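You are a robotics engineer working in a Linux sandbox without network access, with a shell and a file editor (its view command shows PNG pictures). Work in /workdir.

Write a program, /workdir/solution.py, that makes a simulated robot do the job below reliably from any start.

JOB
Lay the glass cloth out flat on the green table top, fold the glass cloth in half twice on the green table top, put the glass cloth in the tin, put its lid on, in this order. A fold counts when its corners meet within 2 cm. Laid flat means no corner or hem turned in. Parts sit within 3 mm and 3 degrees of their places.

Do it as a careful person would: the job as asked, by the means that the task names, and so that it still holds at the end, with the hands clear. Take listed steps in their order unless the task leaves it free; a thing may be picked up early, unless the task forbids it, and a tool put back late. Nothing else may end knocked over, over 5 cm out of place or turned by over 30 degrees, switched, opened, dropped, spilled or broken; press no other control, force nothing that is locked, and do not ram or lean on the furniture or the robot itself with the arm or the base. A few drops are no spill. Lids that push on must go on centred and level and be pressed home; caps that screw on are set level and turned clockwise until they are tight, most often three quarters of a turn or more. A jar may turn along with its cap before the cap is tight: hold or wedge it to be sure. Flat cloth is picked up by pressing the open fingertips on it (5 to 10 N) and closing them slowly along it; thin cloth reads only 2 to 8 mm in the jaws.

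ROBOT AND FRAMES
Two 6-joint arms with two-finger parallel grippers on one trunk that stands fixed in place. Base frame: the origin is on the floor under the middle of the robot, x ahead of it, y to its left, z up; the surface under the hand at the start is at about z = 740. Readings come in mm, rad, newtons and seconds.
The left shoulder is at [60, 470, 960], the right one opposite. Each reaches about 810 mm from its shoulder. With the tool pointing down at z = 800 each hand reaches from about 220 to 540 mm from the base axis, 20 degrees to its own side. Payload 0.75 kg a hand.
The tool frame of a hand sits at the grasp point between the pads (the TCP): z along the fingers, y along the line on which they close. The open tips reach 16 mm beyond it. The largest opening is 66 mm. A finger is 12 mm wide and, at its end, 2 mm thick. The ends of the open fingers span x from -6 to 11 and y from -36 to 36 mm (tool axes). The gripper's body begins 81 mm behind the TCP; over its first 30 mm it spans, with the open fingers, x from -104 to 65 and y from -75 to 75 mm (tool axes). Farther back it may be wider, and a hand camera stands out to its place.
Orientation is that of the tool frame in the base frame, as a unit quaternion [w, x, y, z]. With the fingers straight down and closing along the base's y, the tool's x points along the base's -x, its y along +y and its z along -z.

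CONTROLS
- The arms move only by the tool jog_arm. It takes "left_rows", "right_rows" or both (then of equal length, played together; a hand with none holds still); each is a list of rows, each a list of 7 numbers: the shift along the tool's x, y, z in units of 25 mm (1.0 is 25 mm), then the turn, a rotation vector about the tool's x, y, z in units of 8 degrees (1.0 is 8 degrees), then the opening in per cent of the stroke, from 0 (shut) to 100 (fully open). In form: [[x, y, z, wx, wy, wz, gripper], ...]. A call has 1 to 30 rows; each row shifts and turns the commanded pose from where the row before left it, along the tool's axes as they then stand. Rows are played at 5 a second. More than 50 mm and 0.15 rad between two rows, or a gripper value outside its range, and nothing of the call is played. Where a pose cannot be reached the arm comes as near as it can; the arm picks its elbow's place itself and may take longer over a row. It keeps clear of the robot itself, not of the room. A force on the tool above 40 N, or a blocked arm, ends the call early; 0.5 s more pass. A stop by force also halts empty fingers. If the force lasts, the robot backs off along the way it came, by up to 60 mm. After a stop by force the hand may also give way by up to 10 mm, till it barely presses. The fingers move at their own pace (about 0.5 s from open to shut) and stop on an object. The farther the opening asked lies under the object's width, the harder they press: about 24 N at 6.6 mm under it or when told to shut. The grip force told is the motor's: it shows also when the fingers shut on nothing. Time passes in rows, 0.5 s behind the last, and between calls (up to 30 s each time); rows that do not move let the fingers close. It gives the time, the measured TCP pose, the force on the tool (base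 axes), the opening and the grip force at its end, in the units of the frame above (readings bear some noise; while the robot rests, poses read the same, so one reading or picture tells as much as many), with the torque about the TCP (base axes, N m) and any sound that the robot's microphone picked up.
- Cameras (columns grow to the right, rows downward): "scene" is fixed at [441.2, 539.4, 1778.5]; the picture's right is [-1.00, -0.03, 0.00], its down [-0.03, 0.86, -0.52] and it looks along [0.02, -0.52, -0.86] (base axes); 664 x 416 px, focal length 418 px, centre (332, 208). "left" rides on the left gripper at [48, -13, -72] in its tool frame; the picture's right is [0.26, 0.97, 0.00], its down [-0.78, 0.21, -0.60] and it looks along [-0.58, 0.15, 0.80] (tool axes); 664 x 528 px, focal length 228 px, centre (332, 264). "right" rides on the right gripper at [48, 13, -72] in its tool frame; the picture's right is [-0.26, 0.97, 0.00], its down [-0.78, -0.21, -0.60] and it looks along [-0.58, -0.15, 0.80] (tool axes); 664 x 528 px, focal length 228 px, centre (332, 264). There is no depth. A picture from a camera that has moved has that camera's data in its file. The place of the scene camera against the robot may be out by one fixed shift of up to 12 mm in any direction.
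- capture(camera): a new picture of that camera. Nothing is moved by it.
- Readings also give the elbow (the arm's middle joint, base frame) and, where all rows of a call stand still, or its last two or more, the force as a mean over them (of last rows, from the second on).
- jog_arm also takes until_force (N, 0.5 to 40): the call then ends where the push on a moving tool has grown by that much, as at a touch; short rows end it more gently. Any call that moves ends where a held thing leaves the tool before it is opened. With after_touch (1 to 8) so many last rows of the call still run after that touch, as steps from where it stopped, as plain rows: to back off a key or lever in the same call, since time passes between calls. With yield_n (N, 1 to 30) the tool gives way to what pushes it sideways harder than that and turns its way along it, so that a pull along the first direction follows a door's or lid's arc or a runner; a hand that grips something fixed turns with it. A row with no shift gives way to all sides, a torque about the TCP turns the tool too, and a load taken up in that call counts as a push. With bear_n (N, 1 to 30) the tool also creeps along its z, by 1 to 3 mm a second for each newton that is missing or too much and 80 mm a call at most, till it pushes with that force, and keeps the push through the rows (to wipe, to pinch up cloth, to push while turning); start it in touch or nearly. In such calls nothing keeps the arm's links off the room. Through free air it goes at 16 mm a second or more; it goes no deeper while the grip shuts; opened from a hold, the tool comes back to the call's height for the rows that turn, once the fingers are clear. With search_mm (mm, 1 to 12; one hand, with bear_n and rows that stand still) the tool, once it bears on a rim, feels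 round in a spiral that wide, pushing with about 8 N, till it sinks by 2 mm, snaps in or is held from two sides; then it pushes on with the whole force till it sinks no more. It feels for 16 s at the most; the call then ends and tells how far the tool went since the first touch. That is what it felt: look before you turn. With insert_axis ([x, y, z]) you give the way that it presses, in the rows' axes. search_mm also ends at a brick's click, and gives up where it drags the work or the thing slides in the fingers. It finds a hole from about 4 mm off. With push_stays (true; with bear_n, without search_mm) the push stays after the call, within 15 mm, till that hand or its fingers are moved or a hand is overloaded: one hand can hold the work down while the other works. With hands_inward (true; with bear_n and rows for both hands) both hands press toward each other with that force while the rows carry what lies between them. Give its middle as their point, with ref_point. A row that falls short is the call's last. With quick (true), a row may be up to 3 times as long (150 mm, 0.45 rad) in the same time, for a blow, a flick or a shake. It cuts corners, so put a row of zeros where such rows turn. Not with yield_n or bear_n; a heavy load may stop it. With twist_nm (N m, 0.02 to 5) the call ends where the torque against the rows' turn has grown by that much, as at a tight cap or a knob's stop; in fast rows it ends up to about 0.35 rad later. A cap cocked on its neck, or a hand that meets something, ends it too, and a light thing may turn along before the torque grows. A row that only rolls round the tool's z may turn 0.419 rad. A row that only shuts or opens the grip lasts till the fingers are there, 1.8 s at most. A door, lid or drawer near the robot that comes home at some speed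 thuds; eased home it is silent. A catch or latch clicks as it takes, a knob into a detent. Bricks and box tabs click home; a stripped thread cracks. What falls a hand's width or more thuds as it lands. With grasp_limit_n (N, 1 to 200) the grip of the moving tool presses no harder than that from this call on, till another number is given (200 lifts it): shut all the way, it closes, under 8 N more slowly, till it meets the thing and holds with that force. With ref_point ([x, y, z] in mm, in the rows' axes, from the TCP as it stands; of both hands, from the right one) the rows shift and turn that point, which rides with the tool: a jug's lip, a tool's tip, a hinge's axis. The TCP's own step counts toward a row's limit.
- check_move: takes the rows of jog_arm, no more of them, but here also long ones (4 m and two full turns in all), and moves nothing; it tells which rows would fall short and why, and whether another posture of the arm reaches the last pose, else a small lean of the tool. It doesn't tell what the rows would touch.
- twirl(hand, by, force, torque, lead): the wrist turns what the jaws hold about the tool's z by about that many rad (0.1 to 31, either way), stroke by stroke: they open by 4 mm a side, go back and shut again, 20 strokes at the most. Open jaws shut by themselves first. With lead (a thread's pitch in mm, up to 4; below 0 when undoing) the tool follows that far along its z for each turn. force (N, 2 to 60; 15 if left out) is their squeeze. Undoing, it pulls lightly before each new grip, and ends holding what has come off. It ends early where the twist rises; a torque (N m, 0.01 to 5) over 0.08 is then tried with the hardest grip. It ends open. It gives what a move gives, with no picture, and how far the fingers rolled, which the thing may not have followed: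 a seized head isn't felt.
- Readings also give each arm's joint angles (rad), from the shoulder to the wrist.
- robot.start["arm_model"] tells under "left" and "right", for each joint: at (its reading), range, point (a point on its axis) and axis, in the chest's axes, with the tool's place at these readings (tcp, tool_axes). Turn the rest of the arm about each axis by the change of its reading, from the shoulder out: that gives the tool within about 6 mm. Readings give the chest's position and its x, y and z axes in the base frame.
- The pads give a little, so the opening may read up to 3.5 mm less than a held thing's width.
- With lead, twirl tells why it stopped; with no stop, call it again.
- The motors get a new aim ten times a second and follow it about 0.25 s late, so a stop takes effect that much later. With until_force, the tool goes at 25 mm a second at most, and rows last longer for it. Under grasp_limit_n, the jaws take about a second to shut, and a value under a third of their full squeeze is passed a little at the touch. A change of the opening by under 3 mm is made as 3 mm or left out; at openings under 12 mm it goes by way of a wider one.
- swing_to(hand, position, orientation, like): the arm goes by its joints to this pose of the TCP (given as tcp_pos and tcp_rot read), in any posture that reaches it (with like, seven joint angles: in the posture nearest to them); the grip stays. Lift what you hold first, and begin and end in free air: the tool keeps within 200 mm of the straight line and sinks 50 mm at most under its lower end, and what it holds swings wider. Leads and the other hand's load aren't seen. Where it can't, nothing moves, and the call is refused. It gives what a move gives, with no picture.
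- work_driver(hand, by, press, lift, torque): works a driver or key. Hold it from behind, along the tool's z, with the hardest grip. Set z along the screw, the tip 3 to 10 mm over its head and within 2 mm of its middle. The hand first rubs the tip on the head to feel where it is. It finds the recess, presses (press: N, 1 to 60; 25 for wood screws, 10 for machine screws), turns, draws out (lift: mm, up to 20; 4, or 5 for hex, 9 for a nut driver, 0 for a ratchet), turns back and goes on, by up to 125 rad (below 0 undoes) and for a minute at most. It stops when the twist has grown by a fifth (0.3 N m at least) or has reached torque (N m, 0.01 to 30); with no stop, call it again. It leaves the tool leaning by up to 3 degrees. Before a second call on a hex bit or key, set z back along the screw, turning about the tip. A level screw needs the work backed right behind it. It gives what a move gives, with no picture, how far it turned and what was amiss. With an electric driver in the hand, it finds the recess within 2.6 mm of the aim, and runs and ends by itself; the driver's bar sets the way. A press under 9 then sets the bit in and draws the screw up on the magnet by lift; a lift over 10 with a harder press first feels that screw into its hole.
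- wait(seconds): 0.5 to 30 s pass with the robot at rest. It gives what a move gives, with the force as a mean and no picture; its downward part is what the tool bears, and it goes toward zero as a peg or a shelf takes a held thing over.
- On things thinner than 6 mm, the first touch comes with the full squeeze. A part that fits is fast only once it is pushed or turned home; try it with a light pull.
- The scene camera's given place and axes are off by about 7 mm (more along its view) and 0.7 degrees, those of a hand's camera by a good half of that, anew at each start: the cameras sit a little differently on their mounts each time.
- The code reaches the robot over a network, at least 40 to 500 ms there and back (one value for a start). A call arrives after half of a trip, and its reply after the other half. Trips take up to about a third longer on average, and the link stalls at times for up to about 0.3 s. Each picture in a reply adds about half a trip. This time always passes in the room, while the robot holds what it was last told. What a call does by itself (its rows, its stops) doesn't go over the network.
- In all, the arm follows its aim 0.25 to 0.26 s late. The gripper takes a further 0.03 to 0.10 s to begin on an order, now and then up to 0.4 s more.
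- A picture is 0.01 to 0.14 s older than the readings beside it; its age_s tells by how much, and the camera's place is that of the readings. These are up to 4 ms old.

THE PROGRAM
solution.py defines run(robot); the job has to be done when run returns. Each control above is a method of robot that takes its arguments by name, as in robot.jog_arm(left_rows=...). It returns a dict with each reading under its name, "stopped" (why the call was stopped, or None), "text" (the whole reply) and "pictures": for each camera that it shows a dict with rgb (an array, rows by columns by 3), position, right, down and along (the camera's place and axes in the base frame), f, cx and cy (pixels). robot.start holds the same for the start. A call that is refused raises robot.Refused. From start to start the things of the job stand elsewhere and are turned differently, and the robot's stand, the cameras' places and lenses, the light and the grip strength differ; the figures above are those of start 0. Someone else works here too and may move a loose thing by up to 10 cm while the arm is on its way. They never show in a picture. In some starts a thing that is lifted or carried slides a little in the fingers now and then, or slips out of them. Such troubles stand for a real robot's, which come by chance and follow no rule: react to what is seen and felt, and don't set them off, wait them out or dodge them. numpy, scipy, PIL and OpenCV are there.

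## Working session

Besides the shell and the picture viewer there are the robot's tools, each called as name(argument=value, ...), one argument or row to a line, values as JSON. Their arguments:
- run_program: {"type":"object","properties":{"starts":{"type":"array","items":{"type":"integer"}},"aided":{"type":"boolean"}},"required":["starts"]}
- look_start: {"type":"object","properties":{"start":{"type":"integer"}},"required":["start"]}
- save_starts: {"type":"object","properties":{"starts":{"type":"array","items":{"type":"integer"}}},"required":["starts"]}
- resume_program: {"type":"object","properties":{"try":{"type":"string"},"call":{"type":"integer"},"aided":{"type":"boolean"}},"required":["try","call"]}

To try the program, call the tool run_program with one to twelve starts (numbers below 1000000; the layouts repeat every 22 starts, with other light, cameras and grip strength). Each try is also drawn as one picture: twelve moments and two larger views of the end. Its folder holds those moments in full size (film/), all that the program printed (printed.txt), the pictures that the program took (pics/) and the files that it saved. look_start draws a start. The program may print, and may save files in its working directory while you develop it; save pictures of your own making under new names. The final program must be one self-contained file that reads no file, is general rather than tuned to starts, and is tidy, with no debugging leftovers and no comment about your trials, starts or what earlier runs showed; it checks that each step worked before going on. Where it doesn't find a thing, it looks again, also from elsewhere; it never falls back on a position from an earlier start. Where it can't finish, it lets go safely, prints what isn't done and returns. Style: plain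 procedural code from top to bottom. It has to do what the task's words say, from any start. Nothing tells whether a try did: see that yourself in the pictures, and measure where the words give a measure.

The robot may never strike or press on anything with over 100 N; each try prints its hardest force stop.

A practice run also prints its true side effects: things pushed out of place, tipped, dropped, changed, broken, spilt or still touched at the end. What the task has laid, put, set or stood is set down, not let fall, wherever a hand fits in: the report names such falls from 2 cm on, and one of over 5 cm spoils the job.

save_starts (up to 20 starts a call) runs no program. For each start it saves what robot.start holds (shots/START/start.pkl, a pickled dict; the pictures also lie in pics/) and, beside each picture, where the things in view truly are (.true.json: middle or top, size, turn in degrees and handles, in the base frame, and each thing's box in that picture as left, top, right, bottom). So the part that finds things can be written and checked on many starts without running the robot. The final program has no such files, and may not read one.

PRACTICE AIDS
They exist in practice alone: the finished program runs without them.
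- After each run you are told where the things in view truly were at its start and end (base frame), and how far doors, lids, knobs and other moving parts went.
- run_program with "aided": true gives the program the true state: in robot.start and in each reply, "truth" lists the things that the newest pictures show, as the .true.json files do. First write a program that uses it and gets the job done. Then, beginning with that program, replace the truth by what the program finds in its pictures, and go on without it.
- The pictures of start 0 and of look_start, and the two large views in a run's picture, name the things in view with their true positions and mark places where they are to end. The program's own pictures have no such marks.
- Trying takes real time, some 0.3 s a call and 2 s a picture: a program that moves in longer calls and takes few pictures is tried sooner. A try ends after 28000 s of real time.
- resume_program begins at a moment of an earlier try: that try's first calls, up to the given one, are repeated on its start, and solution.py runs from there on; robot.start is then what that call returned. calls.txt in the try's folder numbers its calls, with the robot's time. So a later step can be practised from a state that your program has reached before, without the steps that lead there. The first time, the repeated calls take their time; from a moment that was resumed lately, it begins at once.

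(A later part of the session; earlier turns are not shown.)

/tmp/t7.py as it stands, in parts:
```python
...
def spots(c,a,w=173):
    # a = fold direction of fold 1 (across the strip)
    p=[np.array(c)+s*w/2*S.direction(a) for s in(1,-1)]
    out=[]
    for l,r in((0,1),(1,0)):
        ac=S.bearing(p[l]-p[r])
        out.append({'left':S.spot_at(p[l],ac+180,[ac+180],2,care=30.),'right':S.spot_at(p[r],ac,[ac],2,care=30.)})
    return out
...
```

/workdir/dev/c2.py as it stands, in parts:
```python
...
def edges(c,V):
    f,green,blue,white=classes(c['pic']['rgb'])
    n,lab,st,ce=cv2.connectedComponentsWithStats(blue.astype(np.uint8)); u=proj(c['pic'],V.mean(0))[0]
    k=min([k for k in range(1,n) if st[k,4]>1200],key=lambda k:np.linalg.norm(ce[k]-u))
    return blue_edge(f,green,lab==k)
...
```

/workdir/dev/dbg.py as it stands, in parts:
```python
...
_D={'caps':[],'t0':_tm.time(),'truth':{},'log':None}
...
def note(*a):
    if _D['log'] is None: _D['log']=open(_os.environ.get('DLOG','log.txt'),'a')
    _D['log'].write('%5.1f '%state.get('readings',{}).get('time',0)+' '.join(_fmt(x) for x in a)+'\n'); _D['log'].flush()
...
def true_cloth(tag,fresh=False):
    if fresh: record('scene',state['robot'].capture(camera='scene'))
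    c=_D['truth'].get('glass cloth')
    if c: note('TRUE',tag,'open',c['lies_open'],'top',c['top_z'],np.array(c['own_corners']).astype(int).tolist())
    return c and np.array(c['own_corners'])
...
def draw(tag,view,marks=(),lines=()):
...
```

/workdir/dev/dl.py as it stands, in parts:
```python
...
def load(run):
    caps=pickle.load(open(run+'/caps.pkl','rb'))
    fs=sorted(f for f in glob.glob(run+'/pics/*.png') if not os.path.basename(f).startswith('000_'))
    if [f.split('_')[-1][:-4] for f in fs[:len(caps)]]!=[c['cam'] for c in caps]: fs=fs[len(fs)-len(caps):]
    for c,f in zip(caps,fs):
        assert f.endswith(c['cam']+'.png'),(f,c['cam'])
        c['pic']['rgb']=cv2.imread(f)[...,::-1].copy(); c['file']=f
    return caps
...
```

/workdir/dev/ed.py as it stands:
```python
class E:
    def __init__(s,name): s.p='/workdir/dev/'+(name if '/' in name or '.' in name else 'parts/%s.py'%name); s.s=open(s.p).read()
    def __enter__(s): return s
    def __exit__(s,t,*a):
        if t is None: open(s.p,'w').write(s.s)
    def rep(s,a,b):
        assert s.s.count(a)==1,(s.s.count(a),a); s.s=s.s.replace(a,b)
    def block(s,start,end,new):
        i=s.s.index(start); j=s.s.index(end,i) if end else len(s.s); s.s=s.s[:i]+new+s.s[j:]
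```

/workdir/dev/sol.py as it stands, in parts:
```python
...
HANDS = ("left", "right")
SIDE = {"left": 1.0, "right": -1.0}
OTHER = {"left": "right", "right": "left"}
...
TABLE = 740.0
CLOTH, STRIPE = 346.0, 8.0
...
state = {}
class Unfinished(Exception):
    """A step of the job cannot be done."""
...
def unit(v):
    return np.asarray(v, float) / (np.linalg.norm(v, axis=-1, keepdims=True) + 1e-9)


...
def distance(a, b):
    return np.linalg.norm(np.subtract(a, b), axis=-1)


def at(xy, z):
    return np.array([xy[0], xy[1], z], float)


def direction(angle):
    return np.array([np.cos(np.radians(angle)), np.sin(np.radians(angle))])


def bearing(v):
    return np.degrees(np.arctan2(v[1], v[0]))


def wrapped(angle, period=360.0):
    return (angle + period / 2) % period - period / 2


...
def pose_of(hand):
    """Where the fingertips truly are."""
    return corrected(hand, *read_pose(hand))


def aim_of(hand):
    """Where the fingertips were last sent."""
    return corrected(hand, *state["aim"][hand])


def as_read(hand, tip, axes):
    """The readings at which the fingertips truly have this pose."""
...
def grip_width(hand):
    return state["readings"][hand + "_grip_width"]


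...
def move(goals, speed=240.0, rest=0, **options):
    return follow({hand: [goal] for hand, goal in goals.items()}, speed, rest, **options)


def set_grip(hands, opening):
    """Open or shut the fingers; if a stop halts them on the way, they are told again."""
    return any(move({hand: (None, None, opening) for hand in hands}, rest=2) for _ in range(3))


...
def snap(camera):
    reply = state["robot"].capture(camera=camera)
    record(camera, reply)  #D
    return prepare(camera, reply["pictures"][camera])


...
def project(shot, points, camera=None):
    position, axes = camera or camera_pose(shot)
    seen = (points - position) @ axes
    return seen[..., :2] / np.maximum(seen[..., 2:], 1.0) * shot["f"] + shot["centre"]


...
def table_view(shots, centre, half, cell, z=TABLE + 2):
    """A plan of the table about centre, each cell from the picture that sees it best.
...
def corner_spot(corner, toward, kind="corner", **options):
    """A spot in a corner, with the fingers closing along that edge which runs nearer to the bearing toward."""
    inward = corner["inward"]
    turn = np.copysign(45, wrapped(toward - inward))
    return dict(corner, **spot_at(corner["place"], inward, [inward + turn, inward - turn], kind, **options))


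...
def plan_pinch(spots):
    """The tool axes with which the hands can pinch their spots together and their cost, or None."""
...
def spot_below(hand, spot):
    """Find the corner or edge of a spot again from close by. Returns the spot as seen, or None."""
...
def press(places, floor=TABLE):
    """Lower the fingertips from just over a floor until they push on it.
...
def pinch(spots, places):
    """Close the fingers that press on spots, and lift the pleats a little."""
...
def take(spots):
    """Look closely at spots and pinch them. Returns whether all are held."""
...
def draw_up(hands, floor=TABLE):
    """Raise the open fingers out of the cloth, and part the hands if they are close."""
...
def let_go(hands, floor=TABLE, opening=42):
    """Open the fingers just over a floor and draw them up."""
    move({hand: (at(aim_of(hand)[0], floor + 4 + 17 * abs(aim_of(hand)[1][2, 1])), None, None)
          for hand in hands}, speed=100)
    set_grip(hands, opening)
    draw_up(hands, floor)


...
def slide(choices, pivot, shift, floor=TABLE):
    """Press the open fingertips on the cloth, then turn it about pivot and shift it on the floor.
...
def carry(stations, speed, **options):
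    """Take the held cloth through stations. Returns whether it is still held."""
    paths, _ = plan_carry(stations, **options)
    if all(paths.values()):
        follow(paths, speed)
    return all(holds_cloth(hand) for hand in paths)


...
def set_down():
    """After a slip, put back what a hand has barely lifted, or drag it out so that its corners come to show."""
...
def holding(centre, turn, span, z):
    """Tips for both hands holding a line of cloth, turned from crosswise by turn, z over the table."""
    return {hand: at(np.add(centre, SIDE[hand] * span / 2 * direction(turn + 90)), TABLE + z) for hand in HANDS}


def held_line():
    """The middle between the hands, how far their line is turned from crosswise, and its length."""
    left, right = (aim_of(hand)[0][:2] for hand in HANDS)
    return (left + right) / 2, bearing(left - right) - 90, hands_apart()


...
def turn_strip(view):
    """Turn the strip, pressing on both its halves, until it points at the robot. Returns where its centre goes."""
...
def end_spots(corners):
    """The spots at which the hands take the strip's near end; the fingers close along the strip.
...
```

View /workdir/view/a.png

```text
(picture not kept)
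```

```bash
cd /workdir; cat dev/parts/p4.py dev/parts/p7.py
```

```text
# ---------------------------------------------------------------- the lid

def locate(kind):
    """The rough place of the tin or lid: from the scene camera, else from the hands."""
    found = find(snap("scene"), kind)
    if not found:
        park(HANDS)
        found = find(snap("scene"), kind)
    for hand in HANDS:
        for y in (350, 150, -50):
            if not found:
                park([OTHER[hand]])
                travel({hand: viewpoint(hand, np.array([450.0, SIDE[hand] * y, TABLE]), 480)})
                found = find(snap(hand), kind)
    if not found:
        raise Unfinished("the %s is nowhere to be seen" % kind)
    return found[0]


def sight(kind, place, cameras):
    """Measure a thing with several cameras at once and calibrate them against it.

    Returns its place, or None if the first camera does not see it.
    """
    views = []
    for camera in cameras:
        shot = snap(camera)
        found = find(shot, kind, place)
        if found:
            views.append((shot, found[1]))
            place = found[0] if camera == cameras[0] else place
        elif camera == cameras[0]:
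            return None
    state["sightings"].append({"kind": kind, "place": place, "views": views})
    calibrate()
    true_thing("tin" if kind == "tin" else "tin lid")  #D
    return state["sightings"][-1]["place"]


def measure_lid(hand, place):
    """Look at the lid from above with one hand and from the side with the other."""
    for _ in range(3):
        target = at(place, LID_PLATE)
        travel({hand: viewpoint(hand, target, 400),
                OTHER[hand]: viewpoint(OTHER[hand], target, 560, low=39)})
        seen = sight("lid", place, (hand, OTHER[hand], "scene"))
        if seen is not None:
            return seen
        place = locate("lid")
    raise Unfinished("the lid cannot be measured")


def measure_tin(place):
    for _ in range(3):
        travel({"right": viewpoint("right", at(place, TIN_RIM), 380)})
        seen = sight("tin", place, ("right",))
        if seen is not None and np.linalg.norm(seen[:2] - place[:2]) < 45:
            state["tin"] = seen
            return
        place = locate("tin") if seen is None else seen
    raise Unfinished("the tin cannot be measured")


def holds_knob(hand):
    return abs(grip_width(hand) - KNOB_WIDTH) < 4.5


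def knob_axes(hand, place):
    """The tool axes with which a hand takes the knob of a lid at that place."""
    heading = azimuth(hand, place)
    tilt = least_tilt(hand, at(place, KNOB_TOP), heading, margin=12)
    if tilt is None:
        raise Unfinished("the lid is out of reach")
    return tool_axes(heading, tilt)


def find_knob(shot, near, lift):
    """Where the knob stands, a hole in the blue of a lid raised by lift, or None."""
    blobs, nesting = cv2.findContours(shot["blue"].astype(np.uint8), cv2.RETR_CCOMP, cv2.CHAIN_APPROX_NONE)
    for blob, (*_, parent) in zip(blobs, nesting[0] if blobs else ()):
        rim = on_plane(shot, blob[:, 0] + 0.5, (LID_PLATE + KNOB_TOP) / 2 + lift + 2)
        middle, size, _ = cv2.minAreaRect(rim.astype(np.float32))
        if parent >= 0 and 20 < min(size) < 33 and max(size) < 55 and distance(middle, near[:2]) < 90:
            return np.array(middle)
    return None


def take_knob(hand, place, lift=0.0, goal=None):
    """Grip the lid, which lies lift over the table, by its knob, in the posture for a goal. Returns where it lay."""
    for _ in range(5):
        axes, top = knob_axes(hand, place if goal is None else goal), KNOB_TOP + lift
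        travel({hand: (at(place, top + 75), axes, STROKE)})
        shot = snap(hand)
        found, knob = find(shot, "lid", place, lift), find_knob(shot, place, lift)
        true_thing("tin lid"); note("knob at", knob)  #D
        if not found and knob is None:
            place = locate("lid")
            continue
        seen = found[0] if found else place
        if knob is not None and distance(knob, seen[:2]) > 8:
            seen = np.r_[knob, seen[2]]
        place, moved = seen, distance(seen[:2], place[:2])
        if moved > 25:
            continue
        tip = at(place, top - 7) + 8 * axes[:, 2]
        come_down(hand, tip, axes, tolerance=2.5)
        set_grip([hand], 0)
        if holds_knob(hand):
            return place
        set_grip([hand], STROKE)
        move({hand: (tip + 90 * UP, axes, STROKE)})
    raise Unfinished("the lid's knob cannot be gripped")


def lid_carried_to(hand, place, goals):
    """The hand's pose that puts the gripped lid on the first goal (x, y, yaw) within reach."""
    tip, axes = pose_of(hand)
    axes = aim_of(hand)[1]
    for goal in goals:
        turns = wrapped(goal[2] - place[2], 90) + np.array([0, -90, 90])
        wanted = azimuth(hand, goal) - bearing(-axes[:, 0])
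        for turn in sorted(turns, key=lambda t: abs(wrapped(t - wanted))):
            end = at(goal, 0) + about_z(turn) @ (tip - at(place, 0)), about_z(turn) @ axes
            if within_reach(hand, *end) and within_reach(hand, end[0] + 30 * UP, end[1]):
                return end
    raise Unfinished("there is no place for the lid within reach")


def shift_lid(hand, place, goals):
    """Move the lid over the table to one of the goals, low enough not to fall."""
    for _ in range(4):
        place = take_knob(hand, place)
        tip, axes = lid_carried_to(hand, place, goals)
        follow({hand: [(aim_of(hand)[0] + 28 * UP, None, None), (tip + 24 * UP, axes, None)]}, speed=150)
        carried = holds_knob(hand)
        if carried:
            move({hand: (tip - 7 * UP, axes, None)}, speed=60)
        set_grip([hand], STROKE)
        move({hand: (tip + 95 * UP, axes, STROKE)})
        found = find(snap(hand), "lid", at(tip, goals[0][2]))
        true_thing("tin lid")  #D
        place = found[0] if found else locate("lid")
        if np.linalg.norm(place[:2] - tip[:2]) < 25 and abs(wrapped(place[2] - goals[0][2], 90)) < 12:
            return place
    raise Unfinished("the lid cannot be moved")


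def beside_tin():
    """The y at which the free part of the table begins."""
    return solid("tin", state["tin"])[:, 1].max()


def make_room():
    """Find the things, choose where the cloth is to lie and put the lid aside."""
    park(HANDS)
    lid, tin = locate("lid"), locate("tin")
    lid = measure_lid("left", lid)
    measure_tin(tin)
    state["top"] = find_table(snap("scene"))
    side = state["top"][1, 1] - LID_HALF - 6
    nearest = beside_tin() + CLOTH / 2 + 40
    state["middle"] = max(nearest, min(0.0, side - LID_HALF - CLOTH / 2 - 42))
    note("top", state["top"], "middle", state["middle"])  #D
    y = min(side, state["middle"] + CLOTH / 2 + LID_HALF + 130)
    if solid("lid", lid)[:, 1].min() < max(state["middle"], 50) + CLOTH / 2 + 60:
        lid = shift_lid("left", lid, [np.array([x, y, 0.0]) for x in (590, 570, 550, 530, 490)])
    state["lid"] = lid

# ---------------------------------------------------------------- into the tin

TIN_FLOOR = 744.0


def runway():
    """The bearing in which the tin's left wall faces, and where before it the folded cloth is to wait."""
    facing = 90 + wrapped(state["tin"][2], 90)
    return facing, state["tin"][:2] + (TIN_HALF + 72 + CLOTH / 4) * direction(facing)


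def spine_spot(corners):
    """The spot in the middle of the folded cloth's spine; the fingers close across it."""
    near_left, near_right = (corner["place"] for corner in corners[:2])
    inward = bearing(near_left - near_right) - 90
    return dict(spot_at((near_left + near_right) / 2, inward, [inward], "pad", care=3.0), heading=inward + 90)


def draw_into_tin(spot):
    """Draw the folded cloth by its spine over the tin's wall, so that its layers stay on each other.

    Returns whether it was pinched.
    """
    park(["left"])
    if not take({"right": spot}):
        return False
    pairs("PADTAKEN"); note("grips", grip_width("right")); snap("right")  #D
    tin, facing = state["tin"], runway()[0]
    end = CLOTH / 4 - 12
    stations = [{"right": at(tin[:2] + ahead * direction(facing), z)} for ahead, z in (
        (TIN_HALF + 78, TABLE + 38), (TIN_HALF + 30, TIN_RIM + 32), (TIN_HALF - 20, TIN_RIM + 30),
        (30, TIN_RIM + 8), (-30, TIN_FLOOR + 28), (10 - end, TIN_FLOOR + 16), (-end, TIN_FLOOR + 12))]
    carry(stations, 90, upright=False)
    pairs("INTIN"); note("grips", grip_width("right"))  #D
    let_go(["right"], TIN_FLOOR + 6, 26)
    return True


def lies_in_tin():
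    """Look into the tin and draw in what hangs over its rim. Returns whether the cloth is in it."""
    for _ in range(4):
        measure_tin(state["tin"])
        tin = state["tin"]
        view = table_view([snap("right")], tin, 230, 1.0, TIN_RIM)
        draw("tin", view); pairs("TIN")  #D
        if view["outline"] is None or square_distance(view["centre"], tin) > TIN_HALF:
            return False
        off_centre = square_distance(view["outline"], tin)
        note("in tin", off_centre.max(), view["area"] / CLOTH ** 2)  #D
        if off_centre.max() < TIN_HALF - 2:
            return True
        outward = unit(view["outline"][off_centre > TIN_HALF - 3].mean(axis=0) - tin[:2])
        pull = min(off_centre.max() - TIN_HALF + 30, 70)
        slide(either_hand(tin[:2] + pull / 2 * outward), tin[:2], -pull * outward, TIN_FLOOR)
    raise Unfinished("the cloth hangs over the tin's rim")


# ---------------------------------------------------------------- putting the lid on

SEATED = 41.0


def seen_from_above(kind, near, lift=0.0, tin=None):
    """The place (x, y, yaw) and lift of the tin or lid as the right hand's camera alone has them, or None.

    A tin (place, lift) under the lid may show beside it.
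    """
    shot = snap("right")
    edge = blue_blobs(shot)[1]
    edge = edge[square_distance(on_plane(shot, edge, lift + (TIN_RIM if kind == "tin" else LID_PLATE)), near) < 135]
    true_thing("tin"); true_thing("tin lid")  #D
    if len(edge) < 100:
        return None
    off_tin = hull_distance(project(shot, solid("tin", *tin)), edge) if tin else np.inf

    def misfits(values):
        off = hull_distance(project(shot, solid(kind, values, values[3])), edge)
        return np.r_[np.minimum(off, off_tin), (values[3] - lift) / 2]

    fit = least_squares(misfits, np.r_[near, lift], loss="soft_l1", f_scale=0.5)
    note("above", kind, fit.x, np.percentile(np.abs(fit.fun), [50, 75, 90]), len(edge))  #D
    return (fit.x[:3], fit.x[3]) if np.percentile(np.abs(fit.fun), 75) < 1.5 else None


def meeting_place():
    """Where the lid lies within reach of both hands."""
    return np.array([345.0, max(0.0, beside_tin() + LID_HALF + 22), 0.0])


def put_lid_back():
    """Take the lid that the right hand holds off the tin and set it down on the table."""
    high = KNOB_TOP + SEATED + 22
    follow({"right": [(at(aim_of("right")[0], high), None, None), (at(meeting_place(), high), None, None),
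                      (at(meeting_place(), KNOB_TOP - 16), None, None)]}, speed=100)
    let_go_of_knob()


def let_go_of_knob():
    set_grip(["right"], 50)
    move({"right": (aim_of("right")[0] + 80 * UP, None, STROKE)}, speed=150)


def hand_lid_over():
    """Put the lid on the table where the right hand gets at it. Returns its place."""
    for _ in range(5):
        park(HANDS)
        lid = locate("lid")
        if distance(lid[:2], state["tin"][:2]) < 190:
            take_knob("right", state["tin"], SEATED + 5, meeting_place())
            put_lid_back()
        elif distance(lid[:2], meeting_place()[:2]) > 40 and lid[1] > meeting_place()[1] - 40:
            shift_lid("left", lid, [meeting_place()])
        else:
            return lid
    raise Unfinished("the lid cannot be brought to the tin")


def set_lid_on(lid, goal):
    """Carry the lid low to the tin and set it down on it at goal. Returns whether it got there."""
    lid = take_knob("right", lid)
    lid = (seen_from_above("lid", lid) or [lid])[0]
    start, turn = pose_of("right")[0], about_z(wrapped(goal[2] - lid[2], 90))
    tip, axes = at(goal, SEATED) + turn @ (start - at(lid, 0)), turn @ aim_of("right")[1]
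    gap = square_distance(solid("lid", lid)[:, :2], goal).min() - TIN_HALF - 35
    beside = start + max(gap, 0) * at(unit(goal[:2] - lid[:2]), 0)
    follow({"right": [(start + 30 * UP, None, None), (beside + 30 * UP, None, None)]}, speed=150)
    if holds_knob("right"):
        follow({"right": [(at(beside, tip[2] + 40), None, None), (tip + 40 * UP, axes, None)]}, speed=150)
        come_down("right", tip + 16 * UP, axes, tolerance=1.5)
        move({"right": (aim_of("right")[0] - 11 * UP, None, None)}, speed=40, rest=2)
        note("lowered", pose_of("right")[0] - tip, upward_force("right"))  #D
    arrived = holds_knob("right")
    let_go_of_knob()
    return arrived


def nudge_lid(lid, shift):
    """Shift the lid on the tin by closing the fingers round where its knob should be."""
    heading = azimuth("right", lid) + wrapped(bearing(shift) + 90 - azimuth("right", lid), 180)
    axes, z = tool_axes(heading), KNOB_TOP + SEATED - 13
    travel({"right": (at(lid, z + 75), axes, STROKE)})
    come_down("right", at(lid, z), axes, tolerance=6.0)
    lid = (seen_from_above("lid", lid, SEATED) or [lid])[0]
    come_down("right", at(lid[:2] + shift, z), axes, tolerance=1.0)
    set_grip(["right"], KNOB_WIDTH + 14)
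    set_grip(["right"], KNOB_WIDTH - 2)
    seen_from_above("lid", lid, SEATED); note("nudged", lid, shift, pose_of("right")[0], grip_width("right"))  #D
    let_go_of_knob()


def put_lid_on():
    """Put the lid on the tin and nudge it until it has sunk in where the tin stands.

    Both are measured from one and the same pose. A lid that lies level but far off
    is hooked over the tin's wall; it is set on anew, with an allowance for the miss.
    """
    def look(kind, *where):
        follow({"right": [(lookout + [0, 20, -40], about_z(6) @ axes, STROKE), (lookout, axes, None)]}, rest=2)
        return seen_from_above(kind, *where) or (None, None)

    allowance = np.zeros(3)
    for _ in range(5):
        lid = hand_lid_over()
        measure_tin(state["tin"])
        lookout, axes = at(state["tin"], TIN_RIM + 190), tool_axes(heading_of(knob_axes("right", lid)))
        tin, rim = look("tin", state["tin"])
        if tin is None or not set_lid_on(lid, tin + allowance):
            continue
        for nudges in range(6):
            lid, lift = look("lid", tin, rim + SEATED, (tin, rim))
            note("LID", lid is not None and (lid - tin, lift - rim))  #D
            if lid is None:
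                break
            off, sunk = distance(lid[:2], tin[:2]), lift < rim + SEATED + 1.8
            if sunk and off < 2.0 and abs(lid[2] - tin[2]) < 2:
                return
            if nudges == 0 and off < 14:
                allowance += 0.7 * (tin - lid)
            if off > (5.5 if sunk else 12) or abs(lid[2] - tin[2]) > 2:
                break
            nudge_lid(lid, max(off, 0 if sunk else 2.5) * unit(tin[:2] - lid[:2]))
    raise Unfinished("the lid does not sit square on the tin")
```

```bash
cd /workdir; python3 - <<'E'
import pickle,glob
for d in sorted(glob.glob('runs/04[0-3]_start*')):
    try: caps=pickle.load(open(d+'/caps.pkl','rb'))
    except: continue
    last=None; lt=0; out=[]
    for c in caps:
        for t in c['truth'] or []:
            if t['name']=='tin' and 'centre' in t:
                p=(t['centre'][0],t['centre'][1],t['yaw'])
                if last and max(abs(a-b) for a,b in zip(p,last))>1: out.append('%.0f-%.0f:%s'%(lt,c['read']['time'],[a-b for a,b in zip(p,last)]))
                last=p; lt=c['read']['time']
    if out: print(d,out)
E
awk '$1+0>=461 && $1+0<=530' runs/043_start16/log.txt | grep -v ' \. l' | cut -c1-140
```

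```text
runs/040_start16 ['467-503:[1.0, -5.0, 1.0]']
runs/040_start5 ['105-112:[0.0, -8.0, 0.0]']
runs/040_start7 ['305-345:[9.0, 3.0, -3.0]']
runs/041_start16 ['533-544:[-4.0, -8.0, 3.0]']
runs/041_start5 ['73-80:[0.0, -12.0, 0.0]', '550-581:[0.0, -3.0, 1.0]']
runs/042_start5 ['135-172:[1.0, -2.0, 1.0]', '454-488:[1.0, -4.0, 1.0]']
runs/043_start16 ['467-475:[12.0, -5.0, -2.0]', '475-526:[7.0, 1.0, -3.0]']
runs/043_start7 ['90-136:[1.0, -3.0, 1.0]']
461.1   . r [323.7 -61.7 997.6] lag [2.44 0.58 -16.7] hd 90 tl 14 ro 1 F [4.6 5.7 0.50] g 65.6 w1382
461.1 TRUE survey open 0.50 top 787.0 ((274 -47 763) (261 -42 762) (268 290 744) (489 157 741))
461.1 ROUND 0 6 area 0.51
461.1 TRUE NOW open 0.50 top 787.0 ((274 -47 763) (261 -42 762) (268 290 744) (489 157 741))
461.1 PAIRS NOW (14 258 297 303 333 338)
461.1 STATE r7
461.1 flat? False
461.1 flat? False
461.1 options ((23.4 [488.8 160.4] [321.4 -51.6]) (37.0 [229.3 283.0] [488.8 160.4]) (37.8 [267.3 294.1] [488.8 160.4]))
467.2   . r [301.7 -41.5 805.9] lag [-2.13 -7.9 -9.1] hd 134 tl -13 ro 1 F [-2.20 -5.8 0.00] g 65.6 w1393
467.2 corner left [488.8 160.4] place=[489.3 156.0] inward=188.7 index=168 angles=[93.3 100.3 98.4]
467.2 corner right [321.4 -51.6] place=[321.2 -65.7] inward=131.6 index=80 angles=[90.8 100.7 97.3]
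470.6   . r [304.4 -54.1 750.8] lag [-8.0 2.50 -2.24] hd 135 tl -12 ro 0 F [-1.30 2.20 1.40] g 31.7 w1401
473.0   . r [313.1 -59.9 748.6] lag [-7.2 -0.79 -4.4] hd 135 tl -12 ro 1 F [-1.50 0.20 2.10] g 31.7 w1411
473.0 landing left=[-0.19 -0.35 16.4] right=[0.73 -3.3 8.6]
475.0   . r [316.2 -57.6 741.3] lag [-1.76 5.3 6.7] hd 135 tl -12 ro -1 F [-1.90 0.30 16.6] g 31.0 w1418
475.0 pressed left=([1.46 -0.52 -0.20] 5.2) right=([-4.1 1.51 1.27] 13.9)
479.0   . r [321.6 -51.7 741.5] lag [-3.4 4.3 7.9] hd 135 tl -12 ro -1 F [-4.5 -6.4 16.9] g 23.8 w1436
480.9   . r [323.0 -50.0 741.6] lag [-1.98 5.9 8.0] hd 135 tl -12 ro -1 F [-4.4 -3.5 16.2] g 13.6 w1442
487.2   . r [323.4 -49.5 741.6] lag [-1.61 6.4 8.0] hd 135 tl -12 ro -1 F [-2.50 0.20 16.3] g 7.5 w1466
487.2 closed left=([-7.0 -13.1 -0.05] 2.20) right=([3.1 9.6 1.59] 7.5)
489.2   . r [320.7 -54.8 744.5] lag [-6.7 -2.65 -9.5] hd 135 tl -13 ro 1 F [-0.50 -0.10 3.6] g 3.3 w1476
489.2 lifted (2.20 3.3)
492.7   . r [444.4 34.6 1109.3] lag [4.4 0.75 -30.7] hd 168 tl -18 ro -37 F [-0.30 -0.70 -3.1] g 1.10 w1494
493.9   . r [439.9 28.5 1115.7] lag [-0.09 6.6 -24.3] hd 169 tl -19 ro -38 F [5.9 8.3 3.1] g 1.10 w1498
493.9 span 257.5 250.7 6.8
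495.1   . r [441.4 21.5 1115.6] lag [1.44 5.6 -24.4] hd 169 tl -19 ro -38 F [5.5 9.3 3.9] g 1.10 w1503
495.1 span 269.5 260.9 8.5
496.4   . r [440.6 16.3 1115.7] lag [0.62 6.4 -24.3] hd 169 tl -19 ro -38 F [5.0 8.3 3.8] g 1.10 w1507
496.4 span 281.5 271.0 10.4
497.7   . r [440.4 9.8 1116.1] lag [0.36 5.9 -23.9] hd 169 tl -19 ro -38 F [4.1 9.1 4.5] g 1.10 w1512
497.7 span 293.5 283.4 10.0
498.9   . r [441.5 4.0 1117.0] lag [1.49 6.0 -23.0] hd 169 tl -19 ro -38 F [5.6 8.5 3.1] g 1.10 w1516
498.9 span 305.5 295.0 10.5
500.3   . r [440.8 -7.9 1125.9] lag [0.81 0.21 -14.1] hd 169 tl -24 ro -29 F [-4.1 -7.8 -4.3] g 1.10 w1521
500.3 span 317.5 312.1 5.3
501.5   . r [441.1 -7.9 1115.9] lag [1.14 6.2 -24.1] hd 169 tl -24 ro -28 F [5.5 8.7 4.1] g 1.10 w1524
501.5 span 329.5 318.8 10.7
502.7   . r [440.5 -13.7 1117.0] lag [0.48 6.4 -23.0] hd 169 tl -24 ro -28 F [5.5 8.5 3.8] g 1.10 w1527
502.7 span 341.5 331.0 10.5
504.1   . r [440.8 -19.0 1117.6] lag [0.82 7.1 -22.4] hd 169 tl -24 ro -28 F [4.2 7.0 2.50] g 1.10 w1531
504.1 span 353.5 342.2 11.3
505.4   . r [439.7 -24.0 1118.6] lag [-0.28 8.1 -21.4] hd 169 tl -24 ro -28 F [4.4 9.1 4.3] g 1.10 w1537
505.4 span 365.5 352.4 13.1
506.7   . r [438.2 -28.8 1118.1] lag [-1.78 9.3 -21.9] hd 169 tl -24 ro -28 F [4.3 8.9 3.3] g 1.10 w1541
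506.7 span 377.5 361.9 15.6
506.7 lay 680.0 268.0
510.1   . r [677.5 -26.8 1097.9] lag [-2.55 4.5 -22.1] hd 52 tl 77 ro -40 F [-7.7 -2.70 0.10] g 1.10 w1554
515.8   . r [273.2 -33.6 741.6] lag [5.2 -2.32 -5.4] hd 49 tl -0 ro -0 F [3.3 3.9 4.7] g 1.10 w1574
517.0   . r [273.1 -33.5 741.7] lag [5.1 -2.22 -1.26] hd 49 tl -0 ro -0 F [1.80 0.90 6.5] g 1.10 w1578
518.7   . r [273.2 -33.2 741.1] lag [5.2 -1.87 -1.90] hd 49 tl -0 ro -0 F [2.70 3.3 8.1] g 23.8 w1583
520.3   . r [263.6 -68.0 741.0] lag [-4.4 1.27 -7.0] hd 50 tl -0 ro -0 F [2.30 5.9 3.2] g 24.2 w1588
522.1   . r [261.5 -76.8 810.6] lag [-6.5 -7.5 -19.4] hd 50 tl -3 ro -1 F [-0.80 0.20 -3.6] g 24.2 w1594
526.0   . r [438.9 -49.7 999.7] lag [-2.06 -0.66 -11.1] hd 90 tl 17 ro 1 F [-7.3 -7.2 -3.3] g 66.0 w1599
526.0 TRUE survey open 0.80 top 761.0 ((220 -18 660) (422 -61 753) (532 234 744) (185 295 755))
```

```bash
cd /workdir; cp -r dev/parts dev/parts_v12; cat > /tmp/e.py <<'E'
from ed import E
with E('p1') as e:
    e.rep("(18, 45, -40), (-18, 45, -40))","(18, 54, -40), (-18, 54, -40))")
    e.rep('''            goal = as_read(hand, last_tip if tip is None else np.asarray(tip, float),
                           last_axes if axes is None else axes)
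            start = state["aim"][hand]
''','''            start = state["aim"][hand]
            goal = start if tip is None and axes is None else as_read(
                hand, last_tip if tip is None else np.asarray(tip, float), last_axes if axes is None else axes)
''')
    e.rep('''rows[hand].append([float(v) for v in row + [state["opening"][hand]]])''','''rows[hand].append([round(float(v), 5) for v in row + [state["opening"][hand]]])''')
    e.rep('''for hand in hands}, rest=2) for _ in range(3))''','''for hand in hands}, rest=1) for _ in range(3))''')
with E('p5') as e:
    e.block('# By what is pinched','def survey','''# By what is pinched: its layers, the opening, how far inside the edge the outer fingertip and the
# fingers' middle come down at least, by how many degrees the outer finger dips, and how much standing upright counts.
PINCHES = {"corner": (1, 32.0, -3.0, 9.0, 0.0, 1.0), "top": (2, 32.0, 9.0, 14.0, 0.0, 1.0),
           "sheet": (1, 43.0, 0.0, 12.0, 0.0, 1.0), "pad": (4, 42.0, -10.0, 0.0, 0.0, 1.0),
           "free": (2, 44.0, -11.0, 14.0, 2.0, 8.0), "joined": (2, 44.0, -11.0, 12.0, 0.0, 1.0)}


''')
    e.rep('''    layers, opening, margin, inset, dip = PINCHES[kind]
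    return dict(more, place=place, inward=inward, edges=np.array([direction(edge) for edge in edges]),
                heading=edges[-1], layers=layers, care=care, opening=opening, margin=margin, inset=inset, dip=dip)''',
'''    how = zip(("layers", "opening", "margin", "inset", "dip", "upright"), PINCHES[kind])
    return dict(how, place=place, inward=inward, edges=np.array([direction(edge) for edge in edges]),
                heading=edges[-1], kind=kind, care=care, **more)''')
    e.rep("costs = (tilt ** 2 / 30 + 0.3 * np.abs(tilt)\n","costs = (spot[\"upright\"] * (tilt ** 2 / 30 + 0.3 * np.abs(tilt))\n")
    e.rep('''    for _ in range(4):
        move({hand: (at(places[hand] - 0.6''','''    for _ in range(6):
        move({hand: (at(places[hand] - 0.6''')
    e.rep("        press(astray)\n","        press(astray, TABLE + 4 * any(spots[hand][\"layers\"] > 1 for hand in astray))\n")
    e.rep('''    spots = seen
    pinch(''','''    spots.update(seen)
    pinch(''')
    e.rep('''"""Look closely at spots and pinch them. Returns whether all are held."""''','''"""Look closely at spots, note where they are seen and pinch them. Returns whether all are held."""''')
    e.rep('''    Of the choices (places by hand, turn) the first that the hands can follow is taken.
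''','''    Of the choices (places by hand, turn) the first that the hands can follow is taken. Returns whether there is one.
''')
    e.rep('''        state["spine"] += turn
        return
    raise Unfinished("the cloth is out of reach")''','''        state["spine"] += turn
        return True
    return False''')
    e.rep('''    """The choices for sliding the cloth with one hand, the nearer hand first."""
    return [({hand: place}, turn) for hand in sorted(HANDS, key=lambda hand: -SIDE[hand] * place[1])]''',
'''    """The choices for sliding the cloth with one hand: the nearer hand and the whole turn first."""
    return [({hand: place}, share * turn) for share in (1.0, 0.5, 0.0)
            for hand in sorted(HANDS, key=lambda hand: -SIDE[hand] * place[1])]''')
    e.rep('''                    let_go([hand])
                return
    raise Unfinished("the cloth is out of reach")''','''                    let_go([hand])
                return
    state["misses"] += 1''')
with E('p6') as e:
    e.rep("BEYOND = 12.0\n","APEX = 545.0\n")
    e.rep('''until it points at the robot. Returns where its centre goes."""''','''until it points at the robot.

    Returns where its centre goes, or None if the hands can't do it.
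    """''')
    e.rep('''    slide(choices, view["centre"], goal - view["centre"])
    return goal''','''    return goal if slide(choices, view["centre"], goal - view["centre"]) else None''')
    e.block('def end_spots','def folded_corners','''def end_spots(corners):
    """The spots at which the hands take the strip's near end; the fingers close along the strip."""
    near, far = (corners[0], corners[3]), (corners[1], corners[2])
    if near[0]["place"][0] > far[0]["place"][0]:
        near, far = far, near
    along = bearing(far[0]["place"] - near[0]["place"])
    joined, free = (corner_spot(corner, along, kind, care=5.0) for corner, kind in zip(near, ("joined", "free")))
    return dict(zip(HANDS, sorted((joined, free), key=lambda spot: -spot["place"][1])))


def lies_bare(hand, spot):
    """Whether the table shows where the corner of a spot lay, so that no layer was left behind."""
    shot = snap(hand)
    points = spot["place"] + np.mgrid[8:27:2, 6:31:2].reshape(2, -1).T @ spot["edges"]
    pixels = project(shot, np.c_[points, np.full(len(points), TABLE)])
    white, green = (map_coordinates(shot[key].astype(float), pixels.T[::-1], order=0).mean() for key in ("white", "green"))
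    note("bare?", hand, white, green)  #D
    return white < green


def lift_end(spots):
    """Pinch the strip's end and lift it. Unless both layers come up, it is put back. Returns whether they do."""
    if not take(spots):
        return False
    middle, lie, span = held_line()
    ends("taken", spots)  #D
    held = carry([holding(middle + 35 * direction(lie), lie, span, 60)], 80, upright=False)
    ends("lifted", spots)  #D
    if held and all(lies_bare(hand, spot) for hand, spot in spots.items() if spot["kind"] == "free"):
        return True
    carry([holding(middle - 8 * direction(lie), lie, span, 20)], 80, upright=False)
    let_go(HANDS, TABLE + 5, 34)
    return False


def lower_corners(near):
    """By hand, the corners of the strip's end that lies about there, or None if its layers have parted."""
    view = table_view([snap(camera) for camera in HANDS + ("scene",)], near, 190, 1.0, TABLE + 3)
    draw("lower", view)  #D
    if view["outline"] is None:
        return None
    outline = view["outline"]
    left, right = (np.argmax(outline @ direction(180 - 45 * SIDE[hand])) for hand in HANDS)
    end = np.roll(outline, -left, axis=0)[:(right - left) % len(outline) + 1]
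    lie, width = bearing(end[0] - end[-1]) - 90, distance(end[0], end[-1])
    bend = np.ptp(end @ direction(lie))
    note("lower", end[0], end[-1], lie, width, bend)  #D
    if abs(width - CLOTH / 2) > 25 or bend > 22:
        return None
    return {hand: {"place": place, "inward": lie - 45 * SIDE[hand]} for hand, place in zip(HANDS, end[[0, -1]])}


def over_corners(corners, spots, span, ahead, z):
    """Tips that hold the strip's end ahead of where its corners meet those given, z over the table."""
    across = unit(corners["left"]["place"] - corners["right"]["place"])
    free = next(hand for hand in HANDS if spots[hand]["kind"] == "free")
    spot, lie = spots[free], bearing(across) - 90
    middle = corners[free]["place"] - SIDE[free] * (spot["inset"] + 2 + span / 2) * across
    return holding(middle + (ahead + (spot["opening"] + spot["margin"]) / 2 - 2) * direction(lie), lie, span, z)


def fold_again(spots):
    """Hang the lifted strip by its end, drag half of it onto the table and lay the held end on the other one.

    The table's edge wipes open what is turned under. Returns whether the ends were laid on each other.
    """
    (x, y), _, span = held_line()
    edge = state["top"][0, 0]
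    way = [(x + 65, 210), (x + 95, 365), (edge - 36, 365), (edge - 36, 250), (edge + 110, 205), (APEX, 140)]
    held = carry([holding([x, y], 0, span, z) for x, z in way], 170, upright=False)
    ends("out", spots)  #D
    corners = held and lower_corners(np.array([APEX - 200, y]))
    if not corners or not carry([over_corners(corners, spots, span, ahead, z) for ahead, z in (
            (170, 150), (105, 138), (48, 98))], 100, upright=False):
        set_down()
        return False
    move({hand: (None, None, None) for hand in HANDS}, rest=1)
    ends("near", spots)  #D
    for hand in HANDS:
        corners[hand] = spot_below(hand, corner_spot(corners[hand], 0)) or corners[hand]
    carry([over_corners(corners, spots, span, ahead, z) for ahead, z in ((14, 55), (4, 28))], 70, upright=False)
    move({hand: (None, None, None) for hand in HANDS}, rest=1)
    goals = over_corners(corners, spots, span, 0, 12)
    trail = np.mean([aim_of(hand)[0] - pose_of(hand)[0] for hand in HANDS], axis=0) * [1, 1, 0]
    move({hand: (goals[hand] + trail, None, None) for hand in HANDS}, speed=50, rest=1)
    ends("laid", spots); note("AIM", trail, [pose_of(hand)[0] - goals[hand] for hand in HANDS])  #D
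    set_grip(HANDS, spots["left"]["opening"] - 12)
    ends("opened", spots)  #D
    draw_up(HANDS)
    ends("up", spots)  #D
    return True


''')
with E('p9') as e:
    e.rep('''            if abs(wrapped(state["spine"] - 90, 180)) > 20:
                centre = turn_strip(view)
            elif fold_again(end_spots(folded)):
                centre = view["centre"] - [65, 0]
                state.update(folds=2, spine=state.get("g", 0.0))
''','''            spots, centre, tries = end_spots(folded), view["centre"], tries + 1
            if abs(wrapped(state["spine"] - 90, 180)) > 20 or not plan_pinch(spots):
                centre = turn_strip(view)
            elif lift_end(spots) and fold_again(spots):
                centre = np.array([APEX - 170, centre[1]])
                state.update(folds=2, spine=0.0)
''')
    e.rep("elif folded:\n","elif folded and tries < 4:\n")
    e.rep("centre, spreads, leeway = None, 0, 0","centre, spreads, leeway, tries = None, 0, 0, 0")
    e.rep('''centre, state["done"] = view["centre"], 1''','''centre, state["done"], tries = view["centre"], 1, 0''')
E
PYTHONPATH=dev python3 /tmp/e.py; cat >> dev/dbg.py <<'E'
def ends(tag,spots):
    hand=next(h for h in HANDS if spots[h]['kind']=='free'); c=true_cloth(tag,True)
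    if tag=='taken': _D['near']=list(np.argsort(distance(c[:,:2],spots[hand]['place']))[:2])
    near=_D['near']; far=[i for i in range(4) if i not in near]; tip=pose_of(hand)[0]; m=[1,SIDE[hand],1]
    note('ENDS',tag,*[((c[i]-tip)*m).round().astype(int).tolist() for i in near],'hp %.0f lp %.0f'%(distance(*c[near]),distance(*c[far])),'low',*[((c[i]-tip)*m).round().astype(int).tolist() for i in far],'max %.0f'%max(distance(a,b) for a in c for b in c),'tip',tip.round().astype(int).tolist(),'g',[grip_width(h) for h in (hand,OTHER[hand])])
    if tag in('taken','lifted','laid','opened'): [snap(h) for h in HANDS]
E
cat dev/t9.py; cat dev/fake.py | head -80
```

```text
import sys,os,time; sys.path.insert(0,'/workdir/dev')
import fake, sol as S, numpy as np
from fake import *
op,ol,oc=S.pinch,S.let_go,S.carry
V=os.environ.get('V')
def pin(spots,axes):
    f.held=4.5; op(spots,axes); f.report('pinch')
def lg(h,*a,**k):
    f.report('end'); ol(h,*a,**k)
def ca(st,sp,**k):
    p,c=S.plan_carry(st,**k); r=oc(st,sp,**k)
    if V:
        for w in zip(*p.values()): print('      ',' | '.join(show(*x[:2]) for x in w))
    if c/len(st)>110 or f.bad or f.mingap<15: f.report('c %.0f'%(c/len(st)))
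    return r
S.pinch,S.let_go,S.carry=pin,lg,ca; S.measure_tin=lambda *a:None; S.pairs=S.draw=S.dump_state=S.true_thing=S.closeup=lambda *a:None
S.note=lambda *a:print(*a) if a[0] in('lay','slide','TRIAL') else None
S.to_middle_line=lambda *a:np.zeros(2); S.table_view=lambda *a:None; S.redness=lambda *a:np.zeros(3)
def R(c,a,l,w):
    v=rect(-l/2,l/2,-w/2,w/2); v['outline']=v['outline']@S.about_z(a)[:2,:2].T+c; v['centre']=np.array(c); return v
def prep(y0):
    global f
    f=setup(y0); S.state.update(failed=[],hung=0,pulls=0,done=0,lays=0,misses=0,folds=0,spine=0.); S.state['pinched']={}; print('==',y0)
    S.find=lambda s,k,n=None,l=0:(n,); S.state['top'][0,0]=210
    S.true_cloth=lambda *a:np.array([[0,0,900],[0,0,900],[1,0,0],[1,0,0.]])
    S.lower_end=lambda near,way=1:(near+[-10,5],3.)
    S.state['lid']=np.array([590.,y0+370,0]); return f
if __name__=='__main__':
  for y0 in [int(a) for a in sys.argv[1:]] or (-135,-85,-35,65,165):
    prep(y0); m=S.state['middle']
    S.fold_in_half(S.middle_spots(None,S.rectangle(R([427,m],0,350,350),0))); S.park(S.HANDS)
    S.state.update(folds=1,spine=180.); v=R([400,m],0,175,350); print(bool(S._fc(v)),S.state['spine'])
    c=S.turn_strip(v); f.report('slid'); print(S.state['spine'],c)
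    for plan in (('S','up'),('G','sweep')):
        S._G['plan']=[plan]; S.park(S.HANDS)
        S.fold_again(S.end_spots(S._fc(R(c,0,350,175)))); f.report('done')
    for sp,dx in ((0.,-65),(180.,0)):
        S.park(S.HANDS); S.state.update(folds=2,spine=sp); v=R(c+[dx,0],0,175,175); p=S._fc(v); fa,ce=S.runway(); S.slide(S.either_hand(v['centre'],S.wrapped(fa+180-sp)),v['centre'],ce-v['centre']); f.report('padslid')
import sys; sys.path.insert(0,'/workdir/dev')
from off import *
from scipy.spatial.transform import Rotation as Rot
class Fake:
    Refused=RuntimeError
    def __init__(s,verbose=True):
        s.pose={h:(P.parking(h)[0]-P.parking(h)[1]@P.TIP,P.parking(h)[1]) for h in P.HANDS}; s.g={h:66. for h in P.HANDS}; s.t=0; s.mingap=999; s.bad=0; s.held=2.5
    def read(s):
        r={'time':s.t,'stopped':None,'text':''}
        for h,(p,R) in s.pose.items():
            x,y,z,w=Rot.from_matrix(R).as_quat(); tip=p+R@P.TIP
            r.update({h+'_tcp_pos':list(p),h+'_tcp_rot':[w,x,y,z],h+'_grip_width':s.g[h],h+'_joint angles':[0]*7,h+'_force':[0,0,max(0,742-tip[2])*1.5]})
        return r
    def jog_arm(s,**k):
        n=max(len(v) for a,v in k.items() if a.endswith('_rows')); assert n<=30
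        for i in range(n):
            for h in P.HANDS:
                if h+'_rows' in k:
                    r=np.array(k[h+'_rows'][i]); p,R=s.pose[h]
                    assert np.linalg.norm(r[:3])<=2 and np.linalg.norm(r[3:6])*8<=8.59
                    s.pose[h]=(p+R@r[:3]*25,R@Rot.from_rotvec(np.radians(r[3:6]*8)).as_matrix()); s.g[h]=max(s.held,r[6]*.66)
                    p,R=s.pose[h]
                    if not P.within_reach(h,p+R@P.TIP,R,-8) or not P.clear_of_things(p+R@P.TIP+[3,0,8],R): s.bad+=1; s.where=(h,p+R@P.TIP,P.within_reach(h,p+R@P.TIP,R,-8))
            s.mingap=min(s.mingap,P.gap_between(*[P.arm_balls(h,p+R@P.TIP,R) for h,(p,R) in s.pose.items()]))
        s.t+=n*.2+.7
        return s.read()
    def swing_to(s,**k): return s.read()
    def report(s,tag):
        print('%-8s t %.0f gap %.0f bad %d'%(tag,s.t,s.mingap,s.bad),s.where if s.bad else '',' | '.join(show(*P.aim_of(h)) for h in P.HANDS)); s.mingap=999; s.bad=0
def show(p,R): return '(%.0f %.0f %.0f) '%tuple(p)+P.posture(R)
CONF={-35:0,65:46,-135:-88,-85:-42,165:146}
def setup(y0):
    reset(); f=Fake(); S=P.state
    S.update(robot=f,readings=f.read(),tin=np.array([410.,y0-345,0]),middle=CONF[y0],lid=np.array([450,min(y0+378,CONF[y0]+377),0.]),top=np.array([[220.,y0-490],[920,y0+490]]))
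    S['aim']={h:P.read_pose(h) for h in P.HANDS}; S['opening']={h:100. for h in P.HANDS}
    P.PRESS_PICS=False; P.held_closeups=lambda *a:None; P.snap=lambda *a:None; P.edge_below=lambda h,c:c; P.true_cloth=lambda *a:None; P.spot_below=lambda h,c:c
    return f
def corner(x,y,inw,i=0): return dict(place=np.array([x,y],float),inward=inw,angles=np.array([95,92,90.]),index=i)
def rect(x0,x1,y0,y1):
    o=np.vstack([np.linspace(a,b,int(np.linalg.norm(np.subtract(a,b))),endpoint=False) for a,b in(((x0,y0),(x1,y0)),((x1,y0),(x1,y1)),((x1,y1),(x0,y1)),((x0,y1),(x0,y0)))])
    return dict(outline=o,seen=np.ones(len(o),bool),centre=o.mean(0),area=(x1-x0)*(y1-y0))
```

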